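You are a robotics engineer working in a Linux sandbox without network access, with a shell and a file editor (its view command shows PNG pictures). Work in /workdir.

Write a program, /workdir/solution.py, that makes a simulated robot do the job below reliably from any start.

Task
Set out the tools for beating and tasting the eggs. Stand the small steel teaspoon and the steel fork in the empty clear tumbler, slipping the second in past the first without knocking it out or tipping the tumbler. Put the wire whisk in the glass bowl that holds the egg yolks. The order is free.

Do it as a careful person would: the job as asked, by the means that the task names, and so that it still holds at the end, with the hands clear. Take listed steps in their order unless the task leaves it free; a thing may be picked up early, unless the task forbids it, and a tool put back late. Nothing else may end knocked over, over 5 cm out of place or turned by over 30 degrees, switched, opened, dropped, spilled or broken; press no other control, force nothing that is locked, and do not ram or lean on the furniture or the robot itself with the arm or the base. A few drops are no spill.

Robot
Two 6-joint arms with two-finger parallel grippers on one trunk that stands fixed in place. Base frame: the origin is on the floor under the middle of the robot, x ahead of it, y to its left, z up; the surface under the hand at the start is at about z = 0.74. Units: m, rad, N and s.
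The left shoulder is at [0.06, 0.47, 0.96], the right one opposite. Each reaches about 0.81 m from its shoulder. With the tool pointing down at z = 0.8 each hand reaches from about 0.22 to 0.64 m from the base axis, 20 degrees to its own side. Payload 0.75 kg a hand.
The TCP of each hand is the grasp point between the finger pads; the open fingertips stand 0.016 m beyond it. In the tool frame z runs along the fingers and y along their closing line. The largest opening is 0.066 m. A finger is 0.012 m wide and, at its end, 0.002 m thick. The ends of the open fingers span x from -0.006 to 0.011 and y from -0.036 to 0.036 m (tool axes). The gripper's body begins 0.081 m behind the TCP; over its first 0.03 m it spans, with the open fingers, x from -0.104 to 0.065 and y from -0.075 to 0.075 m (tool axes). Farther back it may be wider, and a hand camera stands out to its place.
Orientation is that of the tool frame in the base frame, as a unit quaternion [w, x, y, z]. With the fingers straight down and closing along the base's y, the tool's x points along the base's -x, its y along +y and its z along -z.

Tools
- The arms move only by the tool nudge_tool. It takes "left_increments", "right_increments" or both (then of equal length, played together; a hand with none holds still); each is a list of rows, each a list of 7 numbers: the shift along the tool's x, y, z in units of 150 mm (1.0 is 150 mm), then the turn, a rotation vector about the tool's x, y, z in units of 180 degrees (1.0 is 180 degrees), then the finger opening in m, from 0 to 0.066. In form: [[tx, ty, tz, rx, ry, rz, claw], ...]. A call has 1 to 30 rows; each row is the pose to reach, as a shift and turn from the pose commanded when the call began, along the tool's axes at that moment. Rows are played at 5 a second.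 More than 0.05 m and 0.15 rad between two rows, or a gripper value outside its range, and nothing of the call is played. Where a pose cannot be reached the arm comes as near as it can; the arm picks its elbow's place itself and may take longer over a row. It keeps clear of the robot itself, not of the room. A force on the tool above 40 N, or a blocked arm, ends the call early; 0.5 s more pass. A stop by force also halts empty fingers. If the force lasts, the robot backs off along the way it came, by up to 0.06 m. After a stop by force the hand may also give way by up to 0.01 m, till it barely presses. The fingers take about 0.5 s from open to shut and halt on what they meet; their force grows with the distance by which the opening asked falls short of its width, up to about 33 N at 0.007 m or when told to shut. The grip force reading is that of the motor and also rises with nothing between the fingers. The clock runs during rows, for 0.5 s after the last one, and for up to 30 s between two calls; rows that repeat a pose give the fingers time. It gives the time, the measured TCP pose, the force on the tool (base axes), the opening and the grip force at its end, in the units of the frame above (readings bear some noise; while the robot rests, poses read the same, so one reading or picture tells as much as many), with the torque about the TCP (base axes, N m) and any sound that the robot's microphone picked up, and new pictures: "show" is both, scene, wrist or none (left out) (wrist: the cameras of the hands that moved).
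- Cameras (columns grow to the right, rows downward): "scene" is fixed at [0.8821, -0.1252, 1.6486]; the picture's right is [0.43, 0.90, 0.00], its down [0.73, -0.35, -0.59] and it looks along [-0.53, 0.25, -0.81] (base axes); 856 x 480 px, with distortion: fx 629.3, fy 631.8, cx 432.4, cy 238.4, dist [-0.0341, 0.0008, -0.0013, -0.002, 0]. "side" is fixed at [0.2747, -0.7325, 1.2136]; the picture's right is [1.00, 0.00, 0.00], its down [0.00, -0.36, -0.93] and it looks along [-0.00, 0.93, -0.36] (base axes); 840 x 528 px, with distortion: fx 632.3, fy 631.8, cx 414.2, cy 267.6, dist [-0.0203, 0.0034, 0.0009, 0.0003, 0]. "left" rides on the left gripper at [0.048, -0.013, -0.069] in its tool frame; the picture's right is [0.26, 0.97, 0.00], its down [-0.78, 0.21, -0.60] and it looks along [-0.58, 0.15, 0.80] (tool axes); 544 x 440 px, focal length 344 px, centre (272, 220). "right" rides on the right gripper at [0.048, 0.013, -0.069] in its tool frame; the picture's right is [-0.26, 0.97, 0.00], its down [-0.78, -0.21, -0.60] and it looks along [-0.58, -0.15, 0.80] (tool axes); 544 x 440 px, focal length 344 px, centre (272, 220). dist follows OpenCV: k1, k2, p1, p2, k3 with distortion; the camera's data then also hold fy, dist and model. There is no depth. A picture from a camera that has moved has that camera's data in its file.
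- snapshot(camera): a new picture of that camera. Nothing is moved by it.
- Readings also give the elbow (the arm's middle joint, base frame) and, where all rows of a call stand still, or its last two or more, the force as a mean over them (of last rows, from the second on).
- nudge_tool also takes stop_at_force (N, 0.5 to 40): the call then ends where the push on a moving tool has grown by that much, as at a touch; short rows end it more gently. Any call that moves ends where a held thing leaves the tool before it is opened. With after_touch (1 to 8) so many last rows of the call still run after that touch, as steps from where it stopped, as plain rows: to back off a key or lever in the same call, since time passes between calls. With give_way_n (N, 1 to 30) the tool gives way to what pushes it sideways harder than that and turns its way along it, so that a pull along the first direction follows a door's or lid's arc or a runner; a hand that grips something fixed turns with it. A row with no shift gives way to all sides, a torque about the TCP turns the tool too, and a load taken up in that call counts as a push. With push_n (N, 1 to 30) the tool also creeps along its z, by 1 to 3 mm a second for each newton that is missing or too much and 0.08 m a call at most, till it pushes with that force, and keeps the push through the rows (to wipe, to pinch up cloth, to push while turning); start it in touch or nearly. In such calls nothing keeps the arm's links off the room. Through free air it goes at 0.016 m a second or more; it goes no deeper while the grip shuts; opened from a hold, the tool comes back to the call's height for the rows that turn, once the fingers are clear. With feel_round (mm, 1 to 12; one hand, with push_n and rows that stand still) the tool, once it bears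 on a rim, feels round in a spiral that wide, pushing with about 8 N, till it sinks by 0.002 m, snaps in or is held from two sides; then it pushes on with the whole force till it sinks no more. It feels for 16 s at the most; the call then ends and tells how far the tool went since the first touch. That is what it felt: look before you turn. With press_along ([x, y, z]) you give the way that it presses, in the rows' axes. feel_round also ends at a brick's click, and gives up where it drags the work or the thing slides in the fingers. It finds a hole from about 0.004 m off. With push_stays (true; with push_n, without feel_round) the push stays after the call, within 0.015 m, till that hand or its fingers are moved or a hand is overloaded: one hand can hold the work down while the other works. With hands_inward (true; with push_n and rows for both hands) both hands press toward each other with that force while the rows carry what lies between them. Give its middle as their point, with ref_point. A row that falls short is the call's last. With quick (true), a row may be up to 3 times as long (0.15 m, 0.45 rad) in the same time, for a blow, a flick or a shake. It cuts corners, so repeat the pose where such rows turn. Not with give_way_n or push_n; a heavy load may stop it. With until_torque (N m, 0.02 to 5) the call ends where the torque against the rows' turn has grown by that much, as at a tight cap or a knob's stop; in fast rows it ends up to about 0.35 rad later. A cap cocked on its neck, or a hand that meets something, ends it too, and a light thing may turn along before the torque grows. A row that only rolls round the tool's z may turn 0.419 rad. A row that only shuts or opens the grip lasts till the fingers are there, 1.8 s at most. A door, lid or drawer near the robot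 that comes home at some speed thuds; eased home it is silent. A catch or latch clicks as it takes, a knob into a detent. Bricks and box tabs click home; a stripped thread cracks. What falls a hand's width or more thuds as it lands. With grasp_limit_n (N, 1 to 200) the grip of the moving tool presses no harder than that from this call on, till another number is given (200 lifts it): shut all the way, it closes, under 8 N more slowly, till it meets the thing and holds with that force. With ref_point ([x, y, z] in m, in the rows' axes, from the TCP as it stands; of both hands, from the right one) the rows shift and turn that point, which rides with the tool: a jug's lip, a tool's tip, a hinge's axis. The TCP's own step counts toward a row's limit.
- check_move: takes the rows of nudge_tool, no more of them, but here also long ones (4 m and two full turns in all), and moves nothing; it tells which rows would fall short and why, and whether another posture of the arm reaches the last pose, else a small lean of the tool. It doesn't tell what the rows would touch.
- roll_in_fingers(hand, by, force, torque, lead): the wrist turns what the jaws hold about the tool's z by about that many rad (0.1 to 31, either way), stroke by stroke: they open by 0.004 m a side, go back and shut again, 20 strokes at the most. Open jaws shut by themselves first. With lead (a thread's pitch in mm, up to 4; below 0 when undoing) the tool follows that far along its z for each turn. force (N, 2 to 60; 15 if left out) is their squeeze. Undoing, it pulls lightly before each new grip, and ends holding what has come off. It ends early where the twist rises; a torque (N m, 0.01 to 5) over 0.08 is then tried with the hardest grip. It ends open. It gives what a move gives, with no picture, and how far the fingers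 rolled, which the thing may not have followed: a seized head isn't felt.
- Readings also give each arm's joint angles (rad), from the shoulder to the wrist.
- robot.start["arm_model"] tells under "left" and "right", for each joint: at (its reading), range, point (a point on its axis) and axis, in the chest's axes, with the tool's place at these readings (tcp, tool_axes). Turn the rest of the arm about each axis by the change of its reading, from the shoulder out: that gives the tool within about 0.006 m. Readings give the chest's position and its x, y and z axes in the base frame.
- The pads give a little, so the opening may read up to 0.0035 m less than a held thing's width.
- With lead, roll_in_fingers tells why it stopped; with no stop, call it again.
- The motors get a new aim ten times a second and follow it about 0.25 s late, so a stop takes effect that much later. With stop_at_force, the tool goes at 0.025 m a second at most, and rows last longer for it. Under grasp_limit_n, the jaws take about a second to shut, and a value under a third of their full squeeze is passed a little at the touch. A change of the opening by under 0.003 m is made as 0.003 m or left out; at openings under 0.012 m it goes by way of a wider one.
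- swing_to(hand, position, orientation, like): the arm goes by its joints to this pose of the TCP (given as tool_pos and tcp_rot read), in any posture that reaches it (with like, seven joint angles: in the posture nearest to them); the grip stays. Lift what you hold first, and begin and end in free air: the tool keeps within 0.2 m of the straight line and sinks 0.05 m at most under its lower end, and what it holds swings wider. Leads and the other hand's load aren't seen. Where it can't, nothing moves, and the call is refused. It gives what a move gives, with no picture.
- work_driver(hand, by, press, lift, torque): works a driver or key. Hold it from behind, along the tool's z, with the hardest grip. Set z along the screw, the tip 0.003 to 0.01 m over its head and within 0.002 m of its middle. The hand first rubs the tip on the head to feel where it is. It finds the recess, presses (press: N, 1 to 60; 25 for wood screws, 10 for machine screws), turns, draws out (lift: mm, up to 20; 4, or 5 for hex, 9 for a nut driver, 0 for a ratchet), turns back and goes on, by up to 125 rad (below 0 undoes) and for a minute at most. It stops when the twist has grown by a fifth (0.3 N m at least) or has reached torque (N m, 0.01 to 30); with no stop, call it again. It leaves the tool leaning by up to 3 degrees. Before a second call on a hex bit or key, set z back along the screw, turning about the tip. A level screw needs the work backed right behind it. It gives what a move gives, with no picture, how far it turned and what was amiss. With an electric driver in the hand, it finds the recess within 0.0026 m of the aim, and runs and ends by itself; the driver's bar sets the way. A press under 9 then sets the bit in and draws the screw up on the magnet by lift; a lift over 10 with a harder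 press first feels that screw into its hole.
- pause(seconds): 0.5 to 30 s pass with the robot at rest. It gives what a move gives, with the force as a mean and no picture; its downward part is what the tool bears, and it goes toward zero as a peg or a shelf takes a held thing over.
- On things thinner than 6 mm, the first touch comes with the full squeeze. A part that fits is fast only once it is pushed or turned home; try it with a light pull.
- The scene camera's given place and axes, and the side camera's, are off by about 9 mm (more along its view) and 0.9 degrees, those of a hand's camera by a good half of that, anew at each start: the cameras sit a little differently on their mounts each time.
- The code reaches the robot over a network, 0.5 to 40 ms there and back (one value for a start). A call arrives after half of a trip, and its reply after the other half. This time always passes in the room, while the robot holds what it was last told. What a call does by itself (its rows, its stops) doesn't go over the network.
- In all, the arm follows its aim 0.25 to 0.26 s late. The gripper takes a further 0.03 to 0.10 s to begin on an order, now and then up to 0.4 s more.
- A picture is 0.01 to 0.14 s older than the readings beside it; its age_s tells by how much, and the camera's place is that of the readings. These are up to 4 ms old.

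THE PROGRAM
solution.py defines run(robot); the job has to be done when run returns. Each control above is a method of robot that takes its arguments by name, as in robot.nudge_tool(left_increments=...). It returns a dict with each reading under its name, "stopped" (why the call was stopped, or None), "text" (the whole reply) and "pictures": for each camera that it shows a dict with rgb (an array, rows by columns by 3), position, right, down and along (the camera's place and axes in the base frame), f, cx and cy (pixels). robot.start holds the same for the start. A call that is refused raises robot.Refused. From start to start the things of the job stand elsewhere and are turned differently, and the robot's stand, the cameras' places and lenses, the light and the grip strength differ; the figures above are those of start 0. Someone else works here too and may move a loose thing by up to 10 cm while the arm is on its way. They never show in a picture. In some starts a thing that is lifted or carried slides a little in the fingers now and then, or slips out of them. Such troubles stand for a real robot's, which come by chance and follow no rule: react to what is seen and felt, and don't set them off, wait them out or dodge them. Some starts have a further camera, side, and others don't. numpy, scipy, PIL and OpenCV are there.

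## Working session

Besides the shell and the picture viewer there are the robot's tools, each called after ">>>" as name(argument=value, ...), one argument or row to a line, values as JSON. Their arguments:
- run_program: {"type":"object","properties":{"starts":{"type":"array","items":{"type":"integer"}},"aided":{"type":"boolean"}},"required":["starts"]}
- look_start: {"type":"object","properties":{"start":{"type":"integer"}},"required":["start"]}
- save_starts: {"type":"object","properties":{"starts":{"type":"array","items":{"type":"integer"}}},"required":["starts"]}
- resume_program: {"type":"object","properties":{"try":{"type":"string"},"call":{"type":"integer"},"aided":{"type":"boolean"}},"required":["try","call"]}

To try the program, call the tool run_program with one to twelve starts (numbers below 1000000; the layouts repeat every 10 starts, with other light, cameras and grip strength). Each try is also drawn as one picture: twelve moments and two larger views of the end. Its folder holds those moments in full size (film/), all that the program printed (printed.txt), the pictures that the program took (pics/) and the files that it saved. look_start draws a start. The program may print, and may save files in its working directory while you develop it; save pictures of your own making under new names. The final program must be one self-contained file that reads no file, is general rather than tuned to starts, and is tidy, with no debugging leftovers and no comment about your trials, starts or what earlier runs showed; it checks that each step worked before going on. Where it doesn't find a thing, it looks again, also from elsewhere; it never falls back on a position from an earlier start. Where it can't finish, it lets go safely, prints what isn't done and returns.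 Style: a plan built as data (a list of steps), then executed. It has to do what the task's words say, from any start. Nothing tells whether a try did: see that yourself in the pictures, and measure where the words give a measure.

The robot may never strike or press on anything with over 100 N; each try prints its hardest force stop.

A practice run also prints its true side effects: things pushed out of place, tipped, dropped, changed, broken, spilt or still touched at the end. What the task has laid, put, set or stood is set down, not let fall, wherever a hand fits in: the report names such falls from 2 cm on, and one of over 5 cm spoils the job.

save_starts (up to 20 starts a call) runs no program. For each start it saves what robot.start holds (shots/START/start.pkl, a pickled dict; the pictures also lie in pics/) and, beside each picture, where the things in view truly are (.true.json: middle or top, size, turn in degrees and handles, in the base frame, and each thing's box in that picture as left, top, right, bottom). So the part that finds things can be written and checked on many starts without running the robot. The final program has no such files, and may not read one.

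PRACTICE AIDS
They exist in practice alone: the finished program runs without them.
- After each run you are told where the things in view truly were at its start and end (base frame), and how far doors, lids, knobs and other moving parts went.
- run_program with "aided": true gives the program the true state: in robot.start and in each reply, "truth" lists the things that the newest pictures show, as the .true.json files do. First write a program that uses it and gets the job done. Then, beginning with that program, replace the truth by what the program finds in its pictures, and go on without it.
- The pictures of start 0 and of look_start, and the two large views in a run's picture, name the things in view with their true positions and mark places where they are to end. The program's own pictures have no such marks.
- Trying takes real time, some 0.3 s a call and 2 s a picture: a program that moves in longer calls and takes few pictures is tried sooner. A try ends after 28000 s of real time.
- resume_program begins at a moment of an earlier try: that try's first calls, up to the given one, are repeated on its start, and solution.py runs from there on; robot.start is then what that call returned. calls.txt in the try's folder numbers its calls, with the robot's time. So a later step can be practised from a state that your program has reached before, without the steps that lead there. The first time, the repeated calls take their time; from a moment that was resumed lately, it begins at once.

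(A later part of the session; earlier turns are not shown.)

```bash
cd /workdir; cat src/20_vision*
```

```text
# ---------------------------------------------------------------- seeing

RANDOM = np.random.default_rng(0)
WORKTOP = np.array([[0.18, -0.60], [0.75, 0.50]])
CIRCLE = heading(np.linspace(0, 2 * np.pi, 48, endpoint=False))
# A finger's edges as its own camera sees them: tool x, y outward from the pad, z.
FINGER_EDGE = np.array([[0.016, 0.024, -0.035], [0.005, 0.0015, 0.016],
                        [-0.005, 0.0, 0.016], [-0.022, 0.005, -0.035]])


def climb(score, guess, spread, tries=300, rounds=8):
    """Maximise score over rows of parameters by drawing ever closer round the best rows."""
    best, step = np.atleast_2d(guess), np.array(spread, float)
    for _ in range(rounds):
        drawn = best[RANDOM.integers(len(best), size=tries)] + RANDOM.normal(size=(tries, len(step))) * step
        drawn[:len(best)] = best
        value = score(drawn)
        best = drawn[np.argsort(-value)[:12]]
        step = 0.35 * (step + np.minimum(best.std(0), step))
    middle = best.mean(0)
    at_middle = score(middle[None])[0]
    return (middle, at_middle) if at_middle > value.max() - 0.02 else (best[0], value.max())


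def table_grid(area, step, height=TABLE):
    x, y = np.meshgrid(*(np.arange(a, b, step) for a, b in zip(*area)), indexing="ij")
    return np.stack([x, y, np.full_like(x, height)], -1)


def around(point, reach):
    return point[:2] + np.array([[-reach], [reach]])


def blur(image, sigma):
    return cv2.GaussianBlur(np.float32(image), (0, 0), sigma)


class View:
    """One picture with its camera. A hand's picture comes with its tool's pose and opening."""

    def __init__(self, picture, tool=None, opening=None, mount=np.zeros(3)):
        self.eye = np.array(picture["position"], float)
        axes = np.stack([picture["right"], picture["down"], picture["along"]], 1)
        self.R = Rotation.from_matrix(axes).as_matrix()
        self.focal = np.array([picture["f"], picture.get("fy", picture["f"])])
        self.centre = np.array([picture["cx"], picture["cy"]]) - 0.5
        self.lens = picture.get("dist")
        light = np.log(picture["rgb"].astype(np.float32) + 8)
        self.grey = light.mean(2)
        self.warmth = blur(light[..., 0] - light[..., 1:].mean(2), 0.8)
        self.yellow = light[..., 1] - light[..., 2]
        self.busy = np.minimum(blur(abs(blur(self.grey, 0.6) - blur(self.grey, 2)), 1.5) / 0.05, 1)
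        self.clear = np.ones_like(self.grey)
        self.tool, self.opening = tool, opening
        if tool is not None:
            self.eye += tool.R @ mount
            self.hide_fingers()
        self.learn_table()

    def project(self, points):
        q = (points - self.eye) @ self.R
        uv = np.clip(q[..., :2] / np.maximum(q[..., 2:], 0.005), -2, 2)
        if self.lens is not None:
            k1, k2, p1, p2, k3 = self.lens
            r2 = (uv * uv).sum(-1, keepdims=True)
            skew = uv[..., :1] * p2 + uv[..., 1:] * p1
            uv = uv * (1 + r2 * (k1 + r2 * (k2 + r2 * k3)) + 2 * skew) + r2 * [p2, p1]
        return uv * self.focal + self.centre

    def sample(self, image, uv):
        flat = uv.reshape(-1, 2).astype(np.float32)
        rows = np.resize(flat, (len(flat) // 1000 + 1, 1000, 2))
        return cv2.remap(image, rows, None, cv2.INTER_LINEAR).ravel()[:len(flat)].reshape(uv.shape[:-1])

    def pixel(self, points):
        """What one pixel spans at these places."""
        return np.linalg.norm(points - self.eye, axis=-1) / self.focal[0]

    def at_height(self, point, height):
        """The place at that height on the ray through the point."""
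        return self.eye + (point - self.eye) * (height - self.eye[2]) / (point[2] - self.eye[2])

    def finger_edges(self, shift=np.zeros(3)):
        corners = [(FINGER_EDGE + [0, self.opening / 2, 0]) * [1, side, 1] for side in (-1, 1)]
        return self.project(self.tool.place(np.array(corners) - shift[..., None, None, :]))

    def hide_fingers(self):
        for a, b, c, d in self.finger_edges():
            outer, inner = b + 2000 * unit(a - b), c + 2000 * unit(d - c)
            wedge = np.array([outer, b, c, inner, outer + inner - b]).astype(np.int32)
            cv2.fillPoly(self.clear, [wedge], 0)
            cv2.polylines(self.clear, [wedge], True, 0, 5)

    def outlines(self, thing, poses, margin):
        """The utensil's outline in the picture at each pose, widened by so many pixels."""
        middle, step, half = (part[:, :SECTIONS] for part in sections(self, thing, poses))
        out = step * half[..., None] + margin * unit(step)
        return np.int32(np.round(np.concatenate([middle + out, (middle - out)[:, ::-1]], 1)))

    def hide(self, thing, pose, margin):
        """Leave the steel of this utensil, and so many metres round it, out of later searches."""
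        outline = self.outlines(thing, stack([pose]), 0)
        cv2.fillPoly(self.plain, outline, 0)
        cv2.polylines(self.plain, outline, True, 0, int(2 * margin / self.pixel(pose.p)) + 1)

    def mount_error(self):
        """How far the camera sits from its given place, told by the dark fingers' edges."""
        grey = blur(self.grey, 1.5)
        part = np.linspace([0.6, 0.2, 0.02], [0.98, 0.8, 0.4], 8).T[..., None]

        def contrast(shifts):
            edge = self.finger_edges(shifts)
            way = np.diff(edge, axis=2)[..., None, :]
            spots = edge[:, :, :-1, None] + way * part
            out = unit(way)[..., ::-1] * np.array([[1, -1], [-1, 1]])[:, None, None]
            steps = [self.sample(grey, spots + out * d) - self.sample(grey, spots - out * d) for d in (2, 6)]
            return np.clip(steps, 0, 1).mean((0, 2, 3, 4))

        return climb(contrast, np.zeros(3), [0.004] * 3, 600)

    def learn_table(self):
        """Measure each pixel's warmth (tint) and darkness (shade) against the bare table near it."""
        spots = table_grid([(0.25, -0.55), (0.55, 0.3)], 0.004)
        uv = self.project(spots)
        shown = self.sample(self.clear, uv) > 0.99
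        self.tint, self.shade, self.plain, self.bare = np.zeros((4, *self.grey.shape), np.float32)
        if shown.sum() < 50:
            return
        grey, warmth = (self.sample(image, uv[shown]) for image in (self.grey, self.warmth))
        level = np.percentile(grey, 70)
        counts, edges = np.histogram(warmth[grey > level - 0.3], np.arange(-0.6, 0.6, 0.004))
        hue = edges[np.convolve(counts, [1, 2, 3, 2, 1], "same").argmax()] + 0.002
        self.bare = np.float32((abs(blur(self.warmth, 2) - hue) < 0.015) & (self.grey > level - 0.7))
        sigma = min(40, 0.03 / self.pixel(spots[shown]).min())

        def spread(image):
            small = cv2.resize(np.float32(image), None, fx=0.25, fy=0.25, interpolation=cv2.INTER_AREA)
            return cv2.resize(blur(small, sigma / 4), image.shape[::-1])

        for width in (0.04, 0.022):
            table = self.clear * (abs(self.warmth - hue) < width) * (self.grey > level - 0.45)
            weight = spread(table) + 0.01
            hue = (spread(table * self.warmth) + 0.01 * hue) / weight
            level = (spread(table * self.grey) + 0.01 * level) / weight
        self.tint, self.shade = np.float32(self.warmth - hue), np.float32(level - self.grey)
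        self.plain = self.clear * (abs(self.tint) < 0.1)


def sections(view, thing, poses):
    """For each pose and section of a utensil: its pixel, pixels per metre across it, half its width."""
    spine = poses.place(thing.spine)
    across = unit(np.cross(poses.R[:, None, :, 0], spine - view.eye))
    share = across @ poses.R
    middle = view.project(spine)
    step = (view.project(spine + across * 0.005) - middle) / 0.005
    return middle, step, np.hypot(thing.wide * share[..., 1], thing.thick * share[..., 2])


def neck_match(view, poses):
    """1 where the picture is busy with the whisk's wires right up to its handle, and calm on the handle."""
    spine = poses.place(WHISK.point(WHISK.wires + np.outer([-1, 1], [3, 6, 10, 15, 22, 32]).ravel() / 1000))
    axis = poses.R[:, None, :, 0]
    uv = view.project(spine + unit(np.cross(axis, np.cross(view.eye - spine, axis))) * WHISK.gauge / 2)
    wires, handle = np.split((view.sample(view.busy, uv) - 0.5) * view.sample(view.clear, uv), 2, 1)
    return (wires - handle).mean(1)


def steel_match(view, thing, poses, slack=0.0, hidden_weight=1.0):
    """How well the picture shows the utensil at each pose; 1 is a perfect match.

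    Steel is warmer in hue than the table, or mirrors something much darker or brighter.
    """
    middle, step, half = sections(view, thing, poses)
    beside = half + np.maximum(0.0015, 2.2 / np.maximum(np.linalg.norm(step, axis=-1), 1)) + slack
    offsets = np.array([-beside, beside] + [half * k for k in (-0.85, -0.55, -0.25, 0.25, 0.55, 0.85)])
    uv = middle + offsets[..., None] * step
    grey, tint = view.sample(view.grey, uv), view.sample(view.tint, uv)
    seen = view.sample(view.plain, uv[:2]).min(0) > 0.99
    warm = (tint[2:] - 0.004) / np.where(thing.wiry, 0.018, 0.028)
    dark = (grey[:2].min(0) - grey[2:] - 0.2) / 0.35
    bright = (grey[2:] - grey[:2].max(0) - 0.1) / 0.3
    halves = np.clip(np.max([warm, dark, bright], 0), 0, 1).reshape(2, 3, *half.shape)
    cue = np.where(thing.wiry, halves.max(1), halves.mean(1))
    cue = 0.5 * (cue.min(0) + cue.mean(0)) - np.clip((tint[:2].max(0) - 0.015) / 0.03, 0, 1)
    beyond_the_ends = np.clip(cue * seen, 0, 1)[:, SECTIONS + 2 * (thing is WHISK):].sum(1)
    cue, weight = np.where(seen, cue, 0.35)[:, :SECTIONS], np.where(seen, 1, hidden_weight)[:, :SECTIONS]
    match = np.average(cue, 1, weight) - 0.04 * beyond_the_ends
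    return 0.75 * match + 0.3 * neck_match(view, poses) if thing is WHISK else match


def handle_match(view, thing, poses, slack=0.0):
    """How well the picture shows the neck and both edges of a thick handle at each pose; 1 is a perfect match."""
    middle, step, half = (part[:, :SECTIONS][:, ~thing.wiry[:SECTIONS]] for part in sections(view, thing, poses))
    offsets = np.array([[side * (half + out) for side in (-1, 1)] for out in (-0.0015 - slack, 0.0015 + slack)])
    uv = middle + offsets[..., None] * step
    inside, outside = view.sample(view.grey, uv)
    cue = np.clip(abs(inside - outside) / 0.2, 0, 1) * view.sample(view.clear, uv[1])
    return 0.55 * cue.min(0).mean(1) + 0.55 * neck_match(view, poses)


def lying(rows):
    """Poses on the table from rows of x, y, z and yaw."""
    return Pose(rows[..., :3], turn(2, rows[..., 3]))


def candidates(view, thing, seeds):
    """The best poses of a lying utensil whose handle covers one of the seeds, as (score, pose)."""
    rows = np.array([np.c_[seeds + heading(yaw) * 0.2 * thing.length, np.full(len(seeds), yaw)]
                     for yaw in rad(np.arange(0, 360, 4))])
    scores = np.ravel([steel_match(view, thing, lying(part), 0.002) for part in rows])
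    rows, found = rows.reshape(-1, 4), []
    for _ in range(6):
        row = rows[scores.argmax()]
        scores[(apart(rows, row) < 0.03) & (abs(wrap(rows[:, 3] - row[3])) < 0.4)] = -1
        row, score = climb(lambda r: steel_match(view, thing, lying(r)) - (8 * (r[:, 2] - TABLE)) ** 2,
                           row, [0.004, 0.004, 0.003, 0.04], 200, 6)
        found.append((score, lying(row)))
    return found


def refit(view, thing, pose):
    """Adjust a lying utensil's pose to a near picture; height and slope take up the arm's errors."""
    def poses(rows):
        return Pose(pose.p + rows[..., :3], turn(2, rows[..., 3]) @ pose.R @ turn(1, rows[..., 4]))

    def score(rows):
        tried = poses(rows)
        slope = tried.R[:, 2, 0]
        under_the_hand = tried.p[:, 2] + slope * ((view.tool.p - tried.p)[:, :2] * tried.R[:, :2, 0]).sum(1)
        doubt = (20 * (under_the_hand - TABLE)) ** 2 + 2 * slope ** 2 + 40 * (rows[:, :3] ** 2).sum(1)
        return steel_match(view, thing, tried, hidden_weight=0.05) - doubt

    row, best = climb(score, np.zeros(5), [0.006, 0.006, 0.006, 0.04, 0.04], 400, 10)
    return best, poses(row)


def overlap(a, pose_a, b, pose_b):
    gaps = apart(pose_a.place(a.spine)[:, None], pose_b.place(b.spine)) - a.wide[:, None] - b.wide
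    return max((gaps.min(0) < 0).mean(), (gaps.min(1) < 0).mean()) > 0.3


def identify(view, things, area):
    """The utensils that lie in the area, as {thing: (score, pose)}; no steel is counted twice."""
    spots = table_grid(area, 0.002, TABLE + 0.006)
    uv = view.project(spots)
    cue = np.maximum(view.sample(view.tint, uv) / 0.03, (view.sample(view.shade, uv) - 0.4) / 0.5)
    cue = blur(np.clip(cue, 0, 1), 0.8) * (cv2.blur(view.sample(view.plain, uv), (11, 11)) > 0.8)
    cue *= np.minimum(cv2.blur(view.sample(view.bare, uv), (21, 21)), 0.3)
    order = np.argsort(-cue[::2, ::2], axis=None)[:500]
    seeds = spots[::2, ::2].reshape(-1, 3)[order] - UP * 0.006
    choices = [[None] + [(thing, *c) for c in candidates(view, thing, seeds) if c[0] > 0.6] for thing in things]

    def worth(choice):
        if any(overlap(a, pose_a, b, pose_b) for (a, _, pose_a), (b, _, pose_b) in combinations(choice, 2)):
            return -1
        return sum((score - 0.6) * thing.length ** 0.5 for thing, score, _ in choice)

    best = max(([c for c in choice if c] for choice in product(*choices)), key=worth)
    return {thing: (score, pose) for thing, score, pose in best}


def disc(radius):
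    return cv2.getStructuringElement(cv2.MORPH_ELLIPSE, (2 * radius + 1, 2 * radius + 1))


def line_size(pixel):
    return int(np.clip(0.004 / pixel, 2, 12))


def dark_lines(view, pixel):
    """How much darker thin lines are than what lies beside them, where a pixel spans so much."""
    return cv2.morphologyEx(blur(view.grey, 0.7), cv2.MORPH_BLACKHAT, disc(line_size(pixel)))


def find_tumbler(view, area):
    """The middle of the tumbler's rim, which shows as a thin dark ring, and how sure that is."""
    spots = table_grid(area, 0.003, TABLE + TUMBLER.height).reshape(-1, 3)
    spots = spots[view.sample(np.ones_like(view.grey), view.project(spots)) > 0.5]
    if len(spots) == 0:
        return None, 0
    pixel = np.percentile(view.pixel(spots), 30)
    size = line_size(pixel)
    line = dark_lines(view, pixel) * view.clear
    strong = np.clip(line / 0.3, 0, 1)
    wide = cv2.dilate(strong, disc(max(1, size // 2))) - blur(strong, 3 * size)
    ring = CIRCLE * (TUMBLER.radius - 0.0015)
    spots = np.concatenate([view.eye + (spots - view.eye) * k for k in (0.95, 1.0, 1.05)])
    rough = sum(view.sample(wide, view.project(spots + point)) for point in ring[::2])
    soft = blur(np.sqrt(line), max(0.7, 0.0007 / pixel))

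    def rims(rows):
        middle = rows[:, :3] + unit(rows[:, :3] - view.eye) * rows[:, 3:4]
        return Pose(middle, turn(0, rows[:, 4]) @ turn(1, rows[:, 5]))

    def darkness(rows):
        return view.sample(soft, view.project(rims(rows).place(ring))).mean(1) - 0.5 * (rows[:, 4:] ** 2).sum(1)

    spread = [0.001, 0.001, 0.001, 6 * pixel, 0.03, 0.03]
    fits = [climb(darkness, np.r_[spots[k], 0, 0, 0], spread) for k in np.argsort(-rough)[:3]]
    rim = rims(max(fits, key=lambda fit: fit[1])[0][None])
    peak = cv2.dilate(line, disc(1))
    on, inside, outside = (view.sample(peak, view.project(rim.place(ring * k))) for k in (1, 0.8, 1.2))
    return rim.p[0], ((on > 0.12) & (on > 1.5 * np.minimum(inside, outside))).mean()


def find_bowl(view, area):
    """The middle of the rim of the bluish glass bowl, and how sure that is."""
    spots = table_grid(area, 0.006, TABLE + BOWL.height)
    bluish = np.float32(view.tint < -0.045) * (view.shade < 1.2) * view.clear
    spots = spots[cv2.blur(view.sample(bluish, view.project(spots)), (29, 29)) > 0.15]
    if len(spots) == 0:
        return None, 0
    walls = np.array([CIRCLE * BOWL.radius * width - UP * BOWL.height * depth
                      for width, depth in ((1, 0), (0.88, 0.4), (0.7, 0.72))])
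    tint, grey = blur(view.tint, 1), blur(view.grey, 1)

    def edge(centres, gap):
        middle = view.project(centres)[:, None]
        out = view.project(centres[:, None, None] + walls) - middle[:, None]
        out = np.take_along_axis(out, np.linalg.norm(out, axis=-1).argmax(1)[:, None, :, None], 1)[:, 0]
        uv = np.array([middle + out * (1 - gap), middle + out * (1 + gap)])
        (inner, outer), (dim, light) = view.sample(tint, uv), view.sample(grey, uv)
        cue = np.maximum((np.minimum(outer, 0.02) - inner) / 0.06, np.minimum(light - dim, 0.25) / 0.35)
        return np.where(view.sample(view.clear, uv).min(0) > 0.99, np.clip(cue, 0, 1), 0.25).mean(1)

    first = spots[edge(spots, 0.09).argmax()]
    centre, _ = climb(lambda c: edge(c, 0.025) + edge(c, 0.06) - (10 * (c[:, 2] - first[2])) ** 2,
                      first, [0.006] * 3)
    return centre, edge(centre[None], 0.05)[0]


def shows_yolks(view, rim):
    uv = view.project(table_grid(around(rim, 0.06), 0.003, TABLE + 0.015))
    yellow = view.sample(view.yellow - np.median(view.yellow[view.plain > 0]), uv)
    return ((yellow > 0.35) & (view.sample(view.tint, uv) > 0.45)).mean() > 0.03


def find_vessel(view, vessel, area):
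    return (find_tumbler if vessel is TUMBLER else find_bowl)(view, area)


def past_the_fingers(views):
    """What shut fingers leave free of these pictures from one hand: all but the large dark parts."""
    grey = blur(np.max([view.grey for view in views], 0), 1.5)
    fingers = np.uint8(views[0].clear == 0)
    limit = (np.median(grey[fingers > 0]) + np.percentile(grey, 92)) / 2
    dark = np.uint8(grey < limit)
    dark[:fingers.any(1).argmax() - 10] = 0
    return 1 - np.float32(cv2.dilate(cv2.morphologyEx(dark, cv2.MORPH_OPEN, disc(24)), disc(4)))


def find_held(views, thing, pose):
    """Adjust a held utensil's pose for how it has swivelled, and slid out, between the pads.

    Only what is held stays put between two pictures that the hand takes from different places.
    """
    light = [blur(np.exp(view.grey - np.percentile(view.grey, 92)), 1) for view in views]
    first, last = (np.array(np.gradient(image)) for image in light)
    agree = (first * last).sum(0) - 0.5 * ((first - last) ** 2).sum(0)
    edges = np.clip(np.sqrt(np.maximum(agree, 0)) / 0.012 - 0.3, 0, 1)
    changed = np.clip(abs(light[0] - light[1]) / 0.06 - 0.5, 0, 1)
    dark = np.maximum(*light) < 0.25
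    weight = np.float32(np.maximum(edges, 0.12 * dark) - 0.12 - 0.3 * changed) * past_the_fingers(views)
    view = views[-1]
    pads = view.tool @ Pose(np.array([0, 0, 0.012]), np.eye(3))

    def poses(rows):
        swivel = Pose(np.zeros(3), turn(1, rows[..., 3]) @ turn(2, rows[..., 4]))
        return pads @ swivel @ pads.inverse() @ pose @ Pose(rows[..., :3], np.eye(3))

    def covered(outline):
        inside = cv2.fillPoly(np.zeros(weight.shape, np.uint8), [outline], 1)
        return cv2.mean(weight, inside)[0] * cv2.countNonZero(inside) / 2000

    def score(rows):
        doubt = ((rows * [15, 80, 60, 0.5, 5]) ** 2).sum(1) + (200 * np.minimum(rows[:, 0], 0)) ** 2
        return [covered(outline) for outline in view.outlines(thing, poses(rows), 3)] - doubt

    seeds = [(slid, 0, 0, swivel, 0) for slid in np.linspace(0, 0.02, 5) for swivel in rad(np.arange(-9, 36, 3))]
    row, _ = climb(score, seeds, [0.003, 0.001, 0.001, 0.03, 0.015])
    return poses(row)


def rim_past_fingers(views, rim):
    """The tumbler's rim near that place, and how sure that is, from the arc beside a held utensil.

    The last of two pictures counts; lines that are in both belong to the hand.
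    """
    free, view = past_the_fingers(views), views[-1]
    before, line = (np.clip(dark_lines(v, v.pixel(rim)) / 0.3, 0, 1) for v in views)
    line = np.clip(line - before, 0, 1) * free
    ring = heading(np.linspace(0, 2 * np.pi, 96, endpoint=False)) * (TUMBLER.radius - 0.0015)

    def along(image, rims):
        return view.sample(image, view.project(rims[..., None, :] + ring))

    def score(image, rims):
        return along(image, rims).mean(1) - 30 * (((rims - rim) * [1, 1, 3]) ** 2).sum(1)

    rough, fine = (blur(line, sigma) - blur(line, 12) for sigma in (2.5, 1.5))
    spots = table_grid(around(rim, 0.025), 0.001, rim[2]).reshape(-1, 3)
    found, _ = climb(lambda rims: score(fine, rims), spots[np.argsort(-score(rough, spots))[:12]], [0.001] * 3)
    hits = (along(cv2.dilate(line, disc(2)), found) > 0.4).sum()
    return found, (hits + 2) / (along(free, np.array([rim, found])).sum(1).max() + 4)


def leaning(thing, vessel, rim, rows):
    """Poses in a vessel from rows of: x and y of the foot, x and y at the rim's height, roll."""
    level = np.zeros(rows.shape[:-1] + (1,))
    foot = rim + np.concatenate([rows[..., :2], level + vessel.floor - vessel.height], -1)
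    down = foot - rim - np.concatenate([rows[..., 2:4], level + thing.thick[-5]], -1)
    R = turn(2, bearing(down)) @ turn(1, -np.arcsin(unit(down)[..., 2])) @ turn(0, rows[..., 4])
    R = R @ turn(1, np.arctan2(*(thing.point(thing.foot) - thing.point(0.11))[[2, 0]]))
    return Pose(foot - R @ thing.point(thing.foot), R)


def find_leaning(view, thing, vessel, rim, yaw):
    """How well the picture shows the utensil leaning in the vessel, and its pose; yaw is the likeliest."""
    def score(rows, slack=0.0):
        poses = leaning(thing, vessel, rim, rows)
        foot, top = np.linalg.norm(rows[:, :2], axis=1), np.linalg.norm(rows[:, 2:4], axis=1)
        outside = np.maximum(foot - vessel.play, 0) + np.maximum(top - vessel.radius + 0.003, 0)
        turned = np.clip(abs(wrap(bearing(poses.R[..., 0]) - yaw)) - 0.3, 0, 0.7)
        if thing is WHISK:
            return handle_match(view, thing, poses, slack) - 30 * outside - turned
        return steel_match(view, thing, poses, slack, 0.3) - 30 * outside - 0.3 * turned

    seeds = np.array([np.r_[heading(a)[:2] * vessel.play * part, heading(a + b)[:2] * (0.004 - vessel.radius), roll]
                      for a, b, part, roll in product(rad(np.arange(0, 360, 6)), rad(np.arange(-60, 61, 12)),
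                                                      (-0.5, 0, 0.5, 0.75, 1), (0, np.pi / 2, np.pi))])
    row, best = climb(score, seeds[np.argsort(-score(seeds, 0.002))[:12]], [0.003] * 4 + [0.3], 500)
    return best, leaning(thing, vessel, rim, row)
```

```bash
cd /workdir; cat src/30_arm*; cat src/40_plan*
```

```text
# ---------------------------------------------------------------- one arm

OPEN = 0.066
FINGERTIP = 0.016
CAMERA = np.array([0.048, 0.0, -0.069])
# The hand rests so far under what it is told, and on its way it may trail so much lower yet.
SAG, TRAIL = 0.009, 0.025
# The hand as balls in the tool frame: x, y, z, radius. A finger's y counts from its pad.
FINGER_BALLS = np.array([[0, 2, 11, 5], [0, 5, -3, 9], [0, 9, -20, 14], [14, 13, -45, 16],
                         [-14, 13, -45, 16], [0, 12, -65, 20]]) / 1000
BODY_BALLS = np.array([[0, y, -94, 22] for y in (-57, -20, 20, 57)] + [
    [48, 0, -80, 20], [-78, 0, -115, 34], [-40, 0, -125, 25], [0, 0, -130, 38], [0, 0, -170, 40]]) / 1000


class Trouble(Exception):
    """A step did not work; the message tells how."""


def fingers_down(yaw, pitch=0.0, roll=0.0):
    """Tool axes with the camera looking toward yaw and the fingers pitched toward it."""
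    return turn(2, yaw) @ turn(0, roll) @ turn(1, np.pi - np.asarray(pitch))


class Arm:
    def __init__(self, robot, name):
        self.robot, self.name = robot, name
        model = robot.start["arm_model"][name]
        _, shoulder, _, elbow, _, wrist, _ = np.array(model["point"])
        self.shoulder = shoulder + robot.start["chest position"]
        self.side = np.sign(self.shoulder[1])
        self.upper, self.fore, self.hand = np.linalg.norm(
            [elbow - shoulder, wrist - elbow, model["tcp"] - wrist], axis=1)
        self.read(robot.start)
        self.aim, self.claw, self.adrift = self.pose, OPEN, True
        self.mount, self.contrast = np.zeros(3), 0.6
        self.calibrate(robot.start["pictures"][name])

    def read(self, reply):
        quaternion = np.roll(reply[f"{self.name}_tcp_rot"], -1)
        self.pose = Pose(np.array(reply[f"{self.name}_tool_pos"]), Rotation.from_quat(quaternion).as_matrix())
        self.opening = reply[f"{self.name}_grip_width"]
        self.angles = reply[f"{self.name}_joint angles"]
        self.push = reply[f"{self.name}_ft_force"][2]

    def wrist(self, pose):
        return pose.p - pose.R[..., 2] * self.hand

    def joints(self, pose):
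        """Swing, lift, bend, twist, nod and roll that give the tool this pose."""
        reach = self.wrist(pose) - self.shoulder
        cosine = ((reach ** 2).sum(-1) - self.upper ** 2 - self.fore ** 2) / (2 * self.upper * self.fore)
        swing, bend = bearing(reach), np.arccos(np.clip(cosine, -1, 1))
        lift = (np.arctan2(apart(reach, 0 * UP), reach[..., 2])
                - np.arctan2(self.fore * np.sin(bend), self.upper + self.fore * np.cos(bend)))
        M = (turn(2, swing) @ turn(1, lift + bend)).swapaxes(-1, -2) @ pose.R
        return np.stack([swing, lift, bend, bearing(M[..., 2]), np.arccos(np.clip(M[..., 2, 2], -1, 1)),
                         np.arctan2(M[..., 2, 1], -M[..., 2, 0])], -1)

    def elbow(self, joints):
        return self.shoulder + (turn(2, joints[..., 0]) @ turn(1, joints[..., 1]))[..., 2] * self.upper

    def pose_of(self, joints):
        swing, lift, bend, twist, nod, roll = np.moveaxis(joints, -1, 0)
        forearm = turn(2, swing) @ turn(1, lift + bend)
        R = forearm @ turn(2, twist) @ turn(1, nod) @ turn(2, roll)
        return Pose(self.elbow(joints) + forearm[..., 2] * self.fore + R[..., 2] * self.hand, R)

    def ease(self, pose):
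        """1 where the arm holds the pose with room to spare, 0 or less where it should not go."""
        span = np.linalg.norm(self.wrist(pose) - self.shoulder, axis=-1)
        _, lift, _, twist, nod, roll = np.moveaxis(self.joints(pose), -1, 0)
        return np.minimum(1, np.min([
            (self.upper + self.fore - 0.014 - span) / 0.035, (span - 0.22) / 0.05, (1.36 - lift) / 0.1,
            (nod - 0.15) / 0.25, (2.17 - nod) / 0.12, (3.03 - abs(twist)) / 0.25, (3.03 - abs(roll)) / 0.2], 0))

    def raised(self, pose, rise):
        """The pose so much higher, drawn in toward the shoulder where the arm would stretch more."""
        reach = self.wrist(pose) - self.shoulder
        span = np.maximum(np.linalg.norm(reach, axis=-1), 0.555)
        level = apart(reach, 0 * UP)
        most = np.sqrt(np.maximum(span ** 2 - (reach[..., 2] + rise) ** 2, 0.01))
        return pose + (UP * rise - heading(bearing(reach)) * np.maximum(level - most, 0)[..., None])

    def balls(self, pose, opening):
        """Centres and radii of balls that cover fingers, hand and forearm."""
        finger = FINGER_BALLS + [0, opening / 2, 0, 0]
        hand = np.concatenate([finger, finger * [1, -1, 1, 1], BODY_BALLS])
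        wrist, elbow = self.wrist(pose), self.elbow(self.joints(pose))
        forearm = np.stack([wrist + (elbow - wrist) * part for part in (0, 0.25, 0.5, 0.75)], -2)
        return np.concatenate([pose.place(hand[:, :3]), forearm], -2), np.r_[hand[:, 3], [0.045] * 4]

    def play(self, poses):
        """Run through poses that lie one row apart."""
        while poses:
            back = self.aim.inverse()
            part = list(takewhile(lambda pose: pose.angle_to(self.aim) < 2.8, poses[:30]))
            rows = [np.r_[step.p / 0.15, Rotation.from_matrix(step.R).as_rotvec() / np.pi, self.claw].tolist()
                    for step in (back @ pose for pose in part)]
            reply = self.robot.nudge_tool(**{f"{self.name}_increments": rows})
            self.read(reply)
            if reply["stopped"] or "out of reach" in reply["text"]:
                self.aim, self.adrift = self.pose, True
                raise Trouble(f"the {self.name} arm was stopped: {reply['stopped'] or 'out of reach'}")
            self.aim, poses = part[-1], poses[len(part):]

    def fix_aim(self):
        """Give the arm its pose outright, since a call that ends early leaves its aim unknown."""
        with suppress(self.robot.Refused):
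            here = self.pose
            self.read(self.robot.swing_to(
                hand=self.name, position=(here.p + UP * SAG).tolist(), like=self.angles,
                orientation=np.roll(Rotation.from_matrix(here.R).as_quat(), 1).tolist()))
            self.aim, self.adrift = here, False

    def line(self, goal, step=0.025):
        start = self.aim
        twist = Rotation.from_matrix(start.R.T @ goal.R).as_rotvec()
        rows = 1 + int(max(np.linalg.norm(goal.p - start.p) / step, np.linalg.norm(twist) / 0.12))
        self.play([Pose(start.p + (goal.p - start.p) * t, start.R @ Rotation.from_rotvec(twist * t).as_matrix())
                   for t in np.arange(1, rows + 1) / rows])

    def steer(self, goal, step=0.012):
        """Go straight to the goal, allowing for how far the soft joints now trail their aim."""
        self.line(Pose(goal.p + self.aim.p - self.pose.p, goal.R @ self.pose.R.T @ self.aim.R), step)

    def lift(self, rise):
        self.line(self.raised(self.aim, rise), 0.015)

    def set_fingers(self, claw):
        self.claw = claw
        self.play([self.aim] * 3)

    def lag(self):
        """How far the hand stands over its aim; it grows when something holds the hand up."""
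        return self.pose.p[2] - self.aim.p[2]

    def stop_pressing(self):
        self.line(self.aim + UP * (self.lag() - 0.004))

    def touch_down(self, expected):
        """Sink in small steps till the hand stops following, which should be near that height."""
        free_lag, free_push = 0.009, max(self.push, 7)
        while self.pose.p[2] > expected - 0.02:
            before = self.pose.p[2]
            self.line(self.aim + UP * -0.0025)
            if before - self.pose.p[2] > 0.0015:
                free_lag, free_push = max(self.lag(), 0.004), max(self.push, 5)
            elif self.lag() > free_lag + 0.004 or self.push > free_push + 5:
                self.stop_pressing()
                break
        if abs(self.pose.p[2] - expected) > 0.02:
            raise Trouble(f"the {self.name} hand did not meet the table where it should")

    def look(self):
        reply = self.robot.nudge_tool(show="wrist", **{f"{self.name}_increments": [[0.0] * 6 + [self.claw]]})
        self.read(reply)
        self.calibrate(reply["pictures"][self.name])
        return View(reply["pictures"][self.name], self.pose, self.opening, self.mount)

    def calibrate(self, picture):
        """Keep the camera's place as told by the clearest picture of the open fingers so far."""
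        if self.contrast < 0.9 and self.opening > OPEN - 0.005:
            shift, contrast = View(picture, self.pose, self.opening).mount_error()
            if contrast > self.contrast:
                self.mount, self.contrast = shift, contrast

# ---------------------------------------------------------------- choosing how to do it

LEAN = rad(17)
WHISK_SLOPE = rad(25)
DROOP = rad(15)
# Heights over the grasp at which the hand looks, and how far back it stays to see the whole handle.
APPROACH = [(0.11, 0.05), (0.05, 0.03), (0.014, 0.0)]


@dataclass
class Grip:
    """Where and how an arm takes a lying utensil: distance from its tip and the fingers' angles."""
    arm: Arm
    thing: Utensil
    along: float
    pitch: float
    roll: float = 0.0
    skew: float = 0.0

    @property
    def opening(self):
        return self.thing.gauge + 0.025

    def tool(self):
        """The tool's pose in the utensil's frame, with the fingers on the table."""
        R = fingers_down(self.skew, self.pitch, self.roll)
        rise = 0.0055 * abs(np.sin(self.pitch)) + self.opening / 2 * abs(np.sin(self.roll))
        return Pose(np.array([self.thing.length / 2 - self.along, 0, rise]) - R[:, 2] * FINGERTIP, R)

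    def shut(self):
        """Shutting the fingers turns the utensil in line with them."""
        return replace(self, skew=0.0)

    def above(self, pose, height, back):
        return self.arm.raised(pose @ (self.tool() + [-back, 0, 0]), height)

    def held_at(self, pose):
        """The grip that the hand, as it stands, has on the utensil at that pose."""
        tool = pose.inverse() @ self.arm.pose
        fingers = tool.R[:, 2]
        return replace(self.shut(), along=self.thing.length / 2 - tool.p[0] - fingers[0] * FINGERTIP,
                       pitch=np.arctan2(fingers[0], -fingers[2]))

    def holds(self):
        return 0.4 * self.thing.gauge < self.arm.opening < self.thing.gauge + 0.008


@dataclass
class Entry:
    """A way into a vessel: the utensil's poses over the mouth and at rest, counted from the rim's middle."""
    mouth: Pose
    rest: Pose

    def at(self, depth):
        return Pose(self.mouth.p + (self.rest.p - self.mouth.p) * depth, self.rest.R)


def entries(thing, vessel, foot):
    """All ways in. The whisk reaches to the far wall, lest its heavy handle tip it out over the rim.

    Cutlery goes in head first, leaning away from the hand, on the side of an earlier piece's foot.
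    """
    for azimuth in rad(np.arange(-180.0, 180, 10)):
        ahead, aside = heading(azimuth), heading(azimuth + np.pi / 2)
        if vessel is TUMBLER:
            R = turn(2, azimuth + np.pi) @ turn(1, np.pi / 2 - LEAN)
            shift = aside * 0.006 * (aside @ foot) - ahead * 0.003 - R @ thing.point(0.02)
            yield Entry(Pose(shift + UP * 0.042, R), Pose(shift + UP * (0.028 - vessel.height), R))
        else:
            R = turn(2, azimuth) @ turn(1, WHISK_SLOPE)
            shift = ahead * 0.05 - R @ thing.point(0.045)
            yield Entry(Pose(shift + UP * 0.06, R), Pose(shift + UP * (0.046 - vessel.height), R))


def ball_gap(centres, radii, others, other_radii):
    return (np.linalg.norm(centres[..., None, :] - others, axis=-1) - other_radii).min(-1) - radii


def body_of(thing, pose):
    return pose.place(thing.spine[:SECTIONS:2]), np.maximum(thing.wide, thing.thick)[:SECTIONS:2]


class Table:
    """What is known to stand where, and the choices that follow from it."""

    def __init__(self, arms):
        self.arms = arms
        self.rims, self.poses, self.placed = {}, {}, {}
        self.whim = 0.0
        self.votes = np.zeros(table_grid(WORKTOP, 0.005).shape[:2])

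    def note(self, thing, pose):
        """Keep where a vessel stands or a utensil lies."""
        if thing in VESSELS:
            self.rims[thing] = pose.p
        else:
            self.poses[thing] = pose + UP * (TABLE - pose.p[2])
            self.placed.pop(thing, None)

    def inside(self, vessel):
        """What has been brought to the vessel, the latest first."""
        return [thing for thing, place in self.placed.items() if place is vessel][::-1]

    def choose(self, merits):
        """The number of the best option. After a failure, chance has a say, so as not to repeat it."""
        merits = np.asarray(merits)
        return (merits + self.whim * RANDOM.random(len(merits)) * (merits > 0.3)).argmax()

    def note_bare_parts(self, view):
        spots = table_grid(WORKTOP, 0.005)
        uv = view.project(spots)
        self.votes += view.sample(view.clear, uv) * (view.sample(view.bare, uv) - 0.5) / view.pixel(spots) ** 2

    def room(self, points):
        """How far these places lie inside the bare part of the table."""
        bare = cv2.medianBlur(np.uint8(self.votes > 0), 5)
        bare = cv2.morphologyEx(np.pad(bare, 9), cv2.MORPH_CLOSE, disc(7))
        cell = np.clip(np.round((points[..., :2] - WORKTOP[0]) / 0.005) + 9, 0, np.array(bare.shape) - 1).astype(int)
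        return cv2.distanceTransform(bare, cv2.DIST_L2, 3)[cell[..., 0], cell[..., 1]] * 0.005

    def gap(self, centres, radii, without=()):
        """The least distance from these balls to the robot's stand, the vessels and the utensils."""
        def to_block(beside, top):
            return np.hypot(np.maximum(beside, 0), np.maximum(centres[..., 2] - top, 0)) - radii

        gaps = [to_block(centres[..., 0] - 0.18, 0.85)]
        gaps += [to_block(apart(centres, rim) - vessel.radius, TABLE + vessel.height)
                 for vessel, rim in self.rims.items() if vessel not in without]
        gaps += [ball_gap(centres, radii, *body_of(thing, pose))
                 for thing, pose in self.poses.items() if thing not in without]
        return np.min(gaps, 0).min(-1)

    def merit(self, arm, tool, opening, without=()):
        """1 for a pose of the tool that is easy and well clear of everything, 0 or less for a bad one."""
        centres, radii = arm.balls(tool, opening)
        body_height = (centres[..., 2] - radii - TABLE)[..., 2 * len(FINGER_BALLS):].min(-1)
        return np.minimum(arm.ease(tool), (np.minimum(self.gap(centres, radii, without), body_height) - 0.004) / 0.02)

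    def grip_merit(self, grip, pose):
        stages = [(grip.above(pose, *stage), OPEN) for stage in APPROACH[:2]] + [(pose @ grip.tool(), grip.opening)]
        merit = np.min([self.merit(grip.arm, *stage, without=[grip.thing]) for stage in stages], 0)
        return merit - 0.3 * abs(grip.pitch - 0.2) - 0.5 * abs(grip.roll) - 0.8 * abs(grip.skew)

    def foot_in(self, vessel, but):
        """The level direction to the foot of another utensil in the vessel; zero if there is none."""
        feet = [heading(bearing(self.poses[thing].R[:, 0])) for thing in self.inside(vessel) if thing is not but]
        return feet[0] if feet else np.zeros(3)

    def entry_merit(self, grip, vessel, entry):
        """How well the hand fits along this way in. A second piece best goes in crosswise to the first."""
        arm, merits = grip.arm, []
        tools = [(entry.at(depth) + self.rims[vessel]) @ grip.shut().tool() for depth in (0, 0.5, 1)]
        for tool in tools + [backed_off(arm, tools[-1], vessel)]:
            merits.append(np.minimum(arm.ease(tool), 2 * self.merit(arm, tool, grip.opening, [grip.thing])))
        ahead = heading(bearing(entry.rest.R[..., 0])) * (-1 if vessel is TUMBLER else 1)
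        return np.min(merits, 0) - 1.5 * (ahead @ self.foot_in(vessel, grip.thing)) ** 2 + 0.1 * (ahead[..., 0] - 1)

    def best_entry(self, grip, vessel):
        """The best way in, after its merit. A first piece should leave a crosswise way for the second."""
        foot = self.foot_in(vessel, grip.thing)
        ways = list(entries(grip.thing, vessel, foot))
        stacked = Entry(stack([way.mouth for way in ways]), stack([way.rest for way in ways]))
        merits = self.entry_merit(grip, vessel, stacked)
        if vessel is TUMBLER and not foot.any():
            second = np.max([self.entry_merit(Grip(arm, FORK, FORK.holds[0], rad(12)), vessel, stacked)
                             for arm in self.arms], 0)
            crosswise = np.maximum(np.roll(second, len(ways) // 4), np.roll(second, -len(ways) // 4))
            merits += 0.5 * (np.maximum(crosswise, 0) - 1)
        best = self.choose(merits)
        return merits[best], ways[best]

    def placing_grips(self, thing, vessel):
        """Grips by the end of the handle, each with the merit of its best way into the vessel."""
        for arm, pitch in product(self.arms, rad([2, 12, 22, 32])):
            grip = Grip(arm, thing, thing.holds[0], pitch)
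            merit, _ = self.best_entry(grip, vessel)
            if merit > -0.3:
                yield from ((merit, replace(grip, skew=skew)) for skew in rad([0, -10, 10]))

    def direct(self, thing, vessel, pose):
        """The best grip for taking the utensil from that pose straight to its vessel, after its merit."""
        options = [(self.grip_merit(grip, pose), entering, grip) for entering, grip in self.placing_grips(thing, vessel)]
        if not options:
            raise Trouble(f"no arm finds a way into the {vessel.name}")
        *merits, grip = options[self.choose([min(merits) + 0.3 * sum(merits) for *merits, _ in options])]
        return min(merits), grip

    def stopover(self, thing, vessel, grips):
        """The best free spot to move the utensil to with one of these grips: merit, grip, pose."""
        spots = table_grid(WORKTOP, 0.025).reshape(-1, 3)
        spots = spots[self.room(spots) > 0.03]
        rows = np.concatenate([np.c_[spots, np.full(len(spots), yaw)] for yaw in rad(np.arange(0, 360, 15))])
        centres, radii = body_of(thing, lying(rows))
        free = np.minimum((self.room(centres) - radii).min(-1), self.gap(centres, radii, [thing]))
        rows, free = rows[free > 0.012], free[free > 0.012]
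        if len(rows) == 0:
            raise Trouble(f"there is no free spot for the {thing.name}")
        onward = np.full(len(rows), -1.0)
        for merit, grip in self.placing_grips(thing, vessel):
            if grip.skew == 0:
                onward = np.maximum(onward, np.minimum(self.grip_merit(grip, lying(rows)), merit))
        onward = np.minimum(onward, free / 0.04)
        keep = np.argsort(-onward)[:600]
        rows, onward, here = rows[keep], onward[keep], self.poses[thing]
        effort = 0.5 * apart(rows, here.p) + 0.04 * here.angle_to(lying(rows))
        options = []
        for taking, grip in grips:
            merit = np.minimum(np.minimum(self.grip_merit(grip.shut(), lying(rows)) + 0.2, taking + 0.2), onward)
            best = self.choose(merit - effort)
            options.append((merit[best] - effort[best] + 0.3 * taking, merit[best], grip, lying(rows[best])))
        return options[self.choose([option[0] for option in options])][1:]

    def carrying_grips(self, thing):
        """The best grips for just moving the utensil, with their merits."""
        grips = [Grip(arm, thing, *how) for arm in self.arms for how in product(
            thing.holds[1:], rad([-25, -12, 0, 12, 25]), rad([0, -12, 12, -22, 22]), rad([0, -12, 12]))]
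        rated = [(self.grip_merit(grip, self.poses[thing]), grip) for grip in grips]
        return sorted(rated, key=lambda pair: -pair[0])[:12]

    def vantage(self, arm, target):
        """A pose of the open hand that has the target lengthwise between the fingers in its picture, with its merit."""
        end, swerve, pitch = (a.ravel() for a in np.meshgrid(
            [0, np.pi], rad(np.arange(-75, 76, 15)), rad([-20, -10, 0, 10, 20, 30])))
        R = fingers_down(bearing(target.R[:, 0]) + end + swerve, pitch)
        tools = Pose(target.p + (R @ unit(CAMERA)) * 0.3, R)
        merits = np.minimum(arm.ease(tools), self.gap(*arm.balls(tools, OPEN)) / 0.07)
        merits = np.where(merits > 0.3, 1 + merits - 0.3 * abs(swerve) - 0.3 * abs(pitch), -1)
        best = self.choose(merits - 0.05 * tools.angle_to(arm.aim))
        return merits[best], Pose(tools.p[best], R[best])

    def route(self, arm, goal, load=None):
        """Rows that lead the arm up, across and down to the goal, as low as is safe."""
        other = next(a for a in self.arms if a is not arm)
        without, best = [load.thing] if load else [], (-np.inf, None)
        for level in np.arange(min(arm.aim.p[2], goal.p[2]), 1.25, 0.03):
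            stops = [arm.aim] + [arm.raised(pose, max(0, level - pose.p[2])) for pose in (arm.aim, goal)] + [goal]
            legs = [joint_rows(arm, a, b) for a, b in zip(stops, stops[1:])]
            tools = arm.pose_of(legs[1]) + -TRAIL * UP
            centres, radii = arm.balls(tools, arm.claw)
            gap = ball_gap(centres, radii, *other.balls(other.pose, OPEN)).min() - 0.02
            for grip in (load, replace(load, pitch=load.pitch + DROOP)) if load else ():
                carried, sizes = body_of(grip.thing, tools @ grip.tool().inverse())
                centres, radii = np.concatenate([centres, carried], -2), np.r_[radii, sizes]
            gap = min(gap, self.gap(centres, radii, without).min(), (centres[..., 2] - radii).min() - TABLE - 0.005)
            merit = min(gap / 0.025, 2 + 2 * min(arm.ease(stops[1]), arm.ease(stops[2])))
            if merit > best[0]:
                best = merit, np.concatenate([leg[1:] for leg in legs])
            if merit >= 1:
                break
        if best[0] < 0:
            raise Trouble(f"the {arm.name} arm finds no free way")
        return [arm.pose_of(joints) for joints in best[1]]


def backed_off(arm, tool, vessel):
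    """Where the opened hand leaves the handle free and has the whole vessel in its picture."""
    back, rise = (0.06, 0.03) if vessel is TUMBLER else (0.04, 0.1)
    return arm.raised(tool + tool.R[..., 2] * -back, rise)


def joint_rows(arm, start, goal):
    """Joint angles from start to goal, near enough to each other to be played as rows."""
    first, last = arm.joints(start), arm.joints(goal)
    fine = arm.pose_of(np.linspace(first, last, 21))
    steps = Pose(fine.p[1:], fine.R[1:]), Pose(fine.p[:-1], fine.R[:-1])
    most = max(np.linalg.norm(steps[0].p - steps[1].p, axis=1).max() / 0.035, steps[0].angle_to(steps[1]).max() / 0.13)
    return np.linspace(first, last, int(np.ceil(20 * most - 1e-3)) + 1)
```

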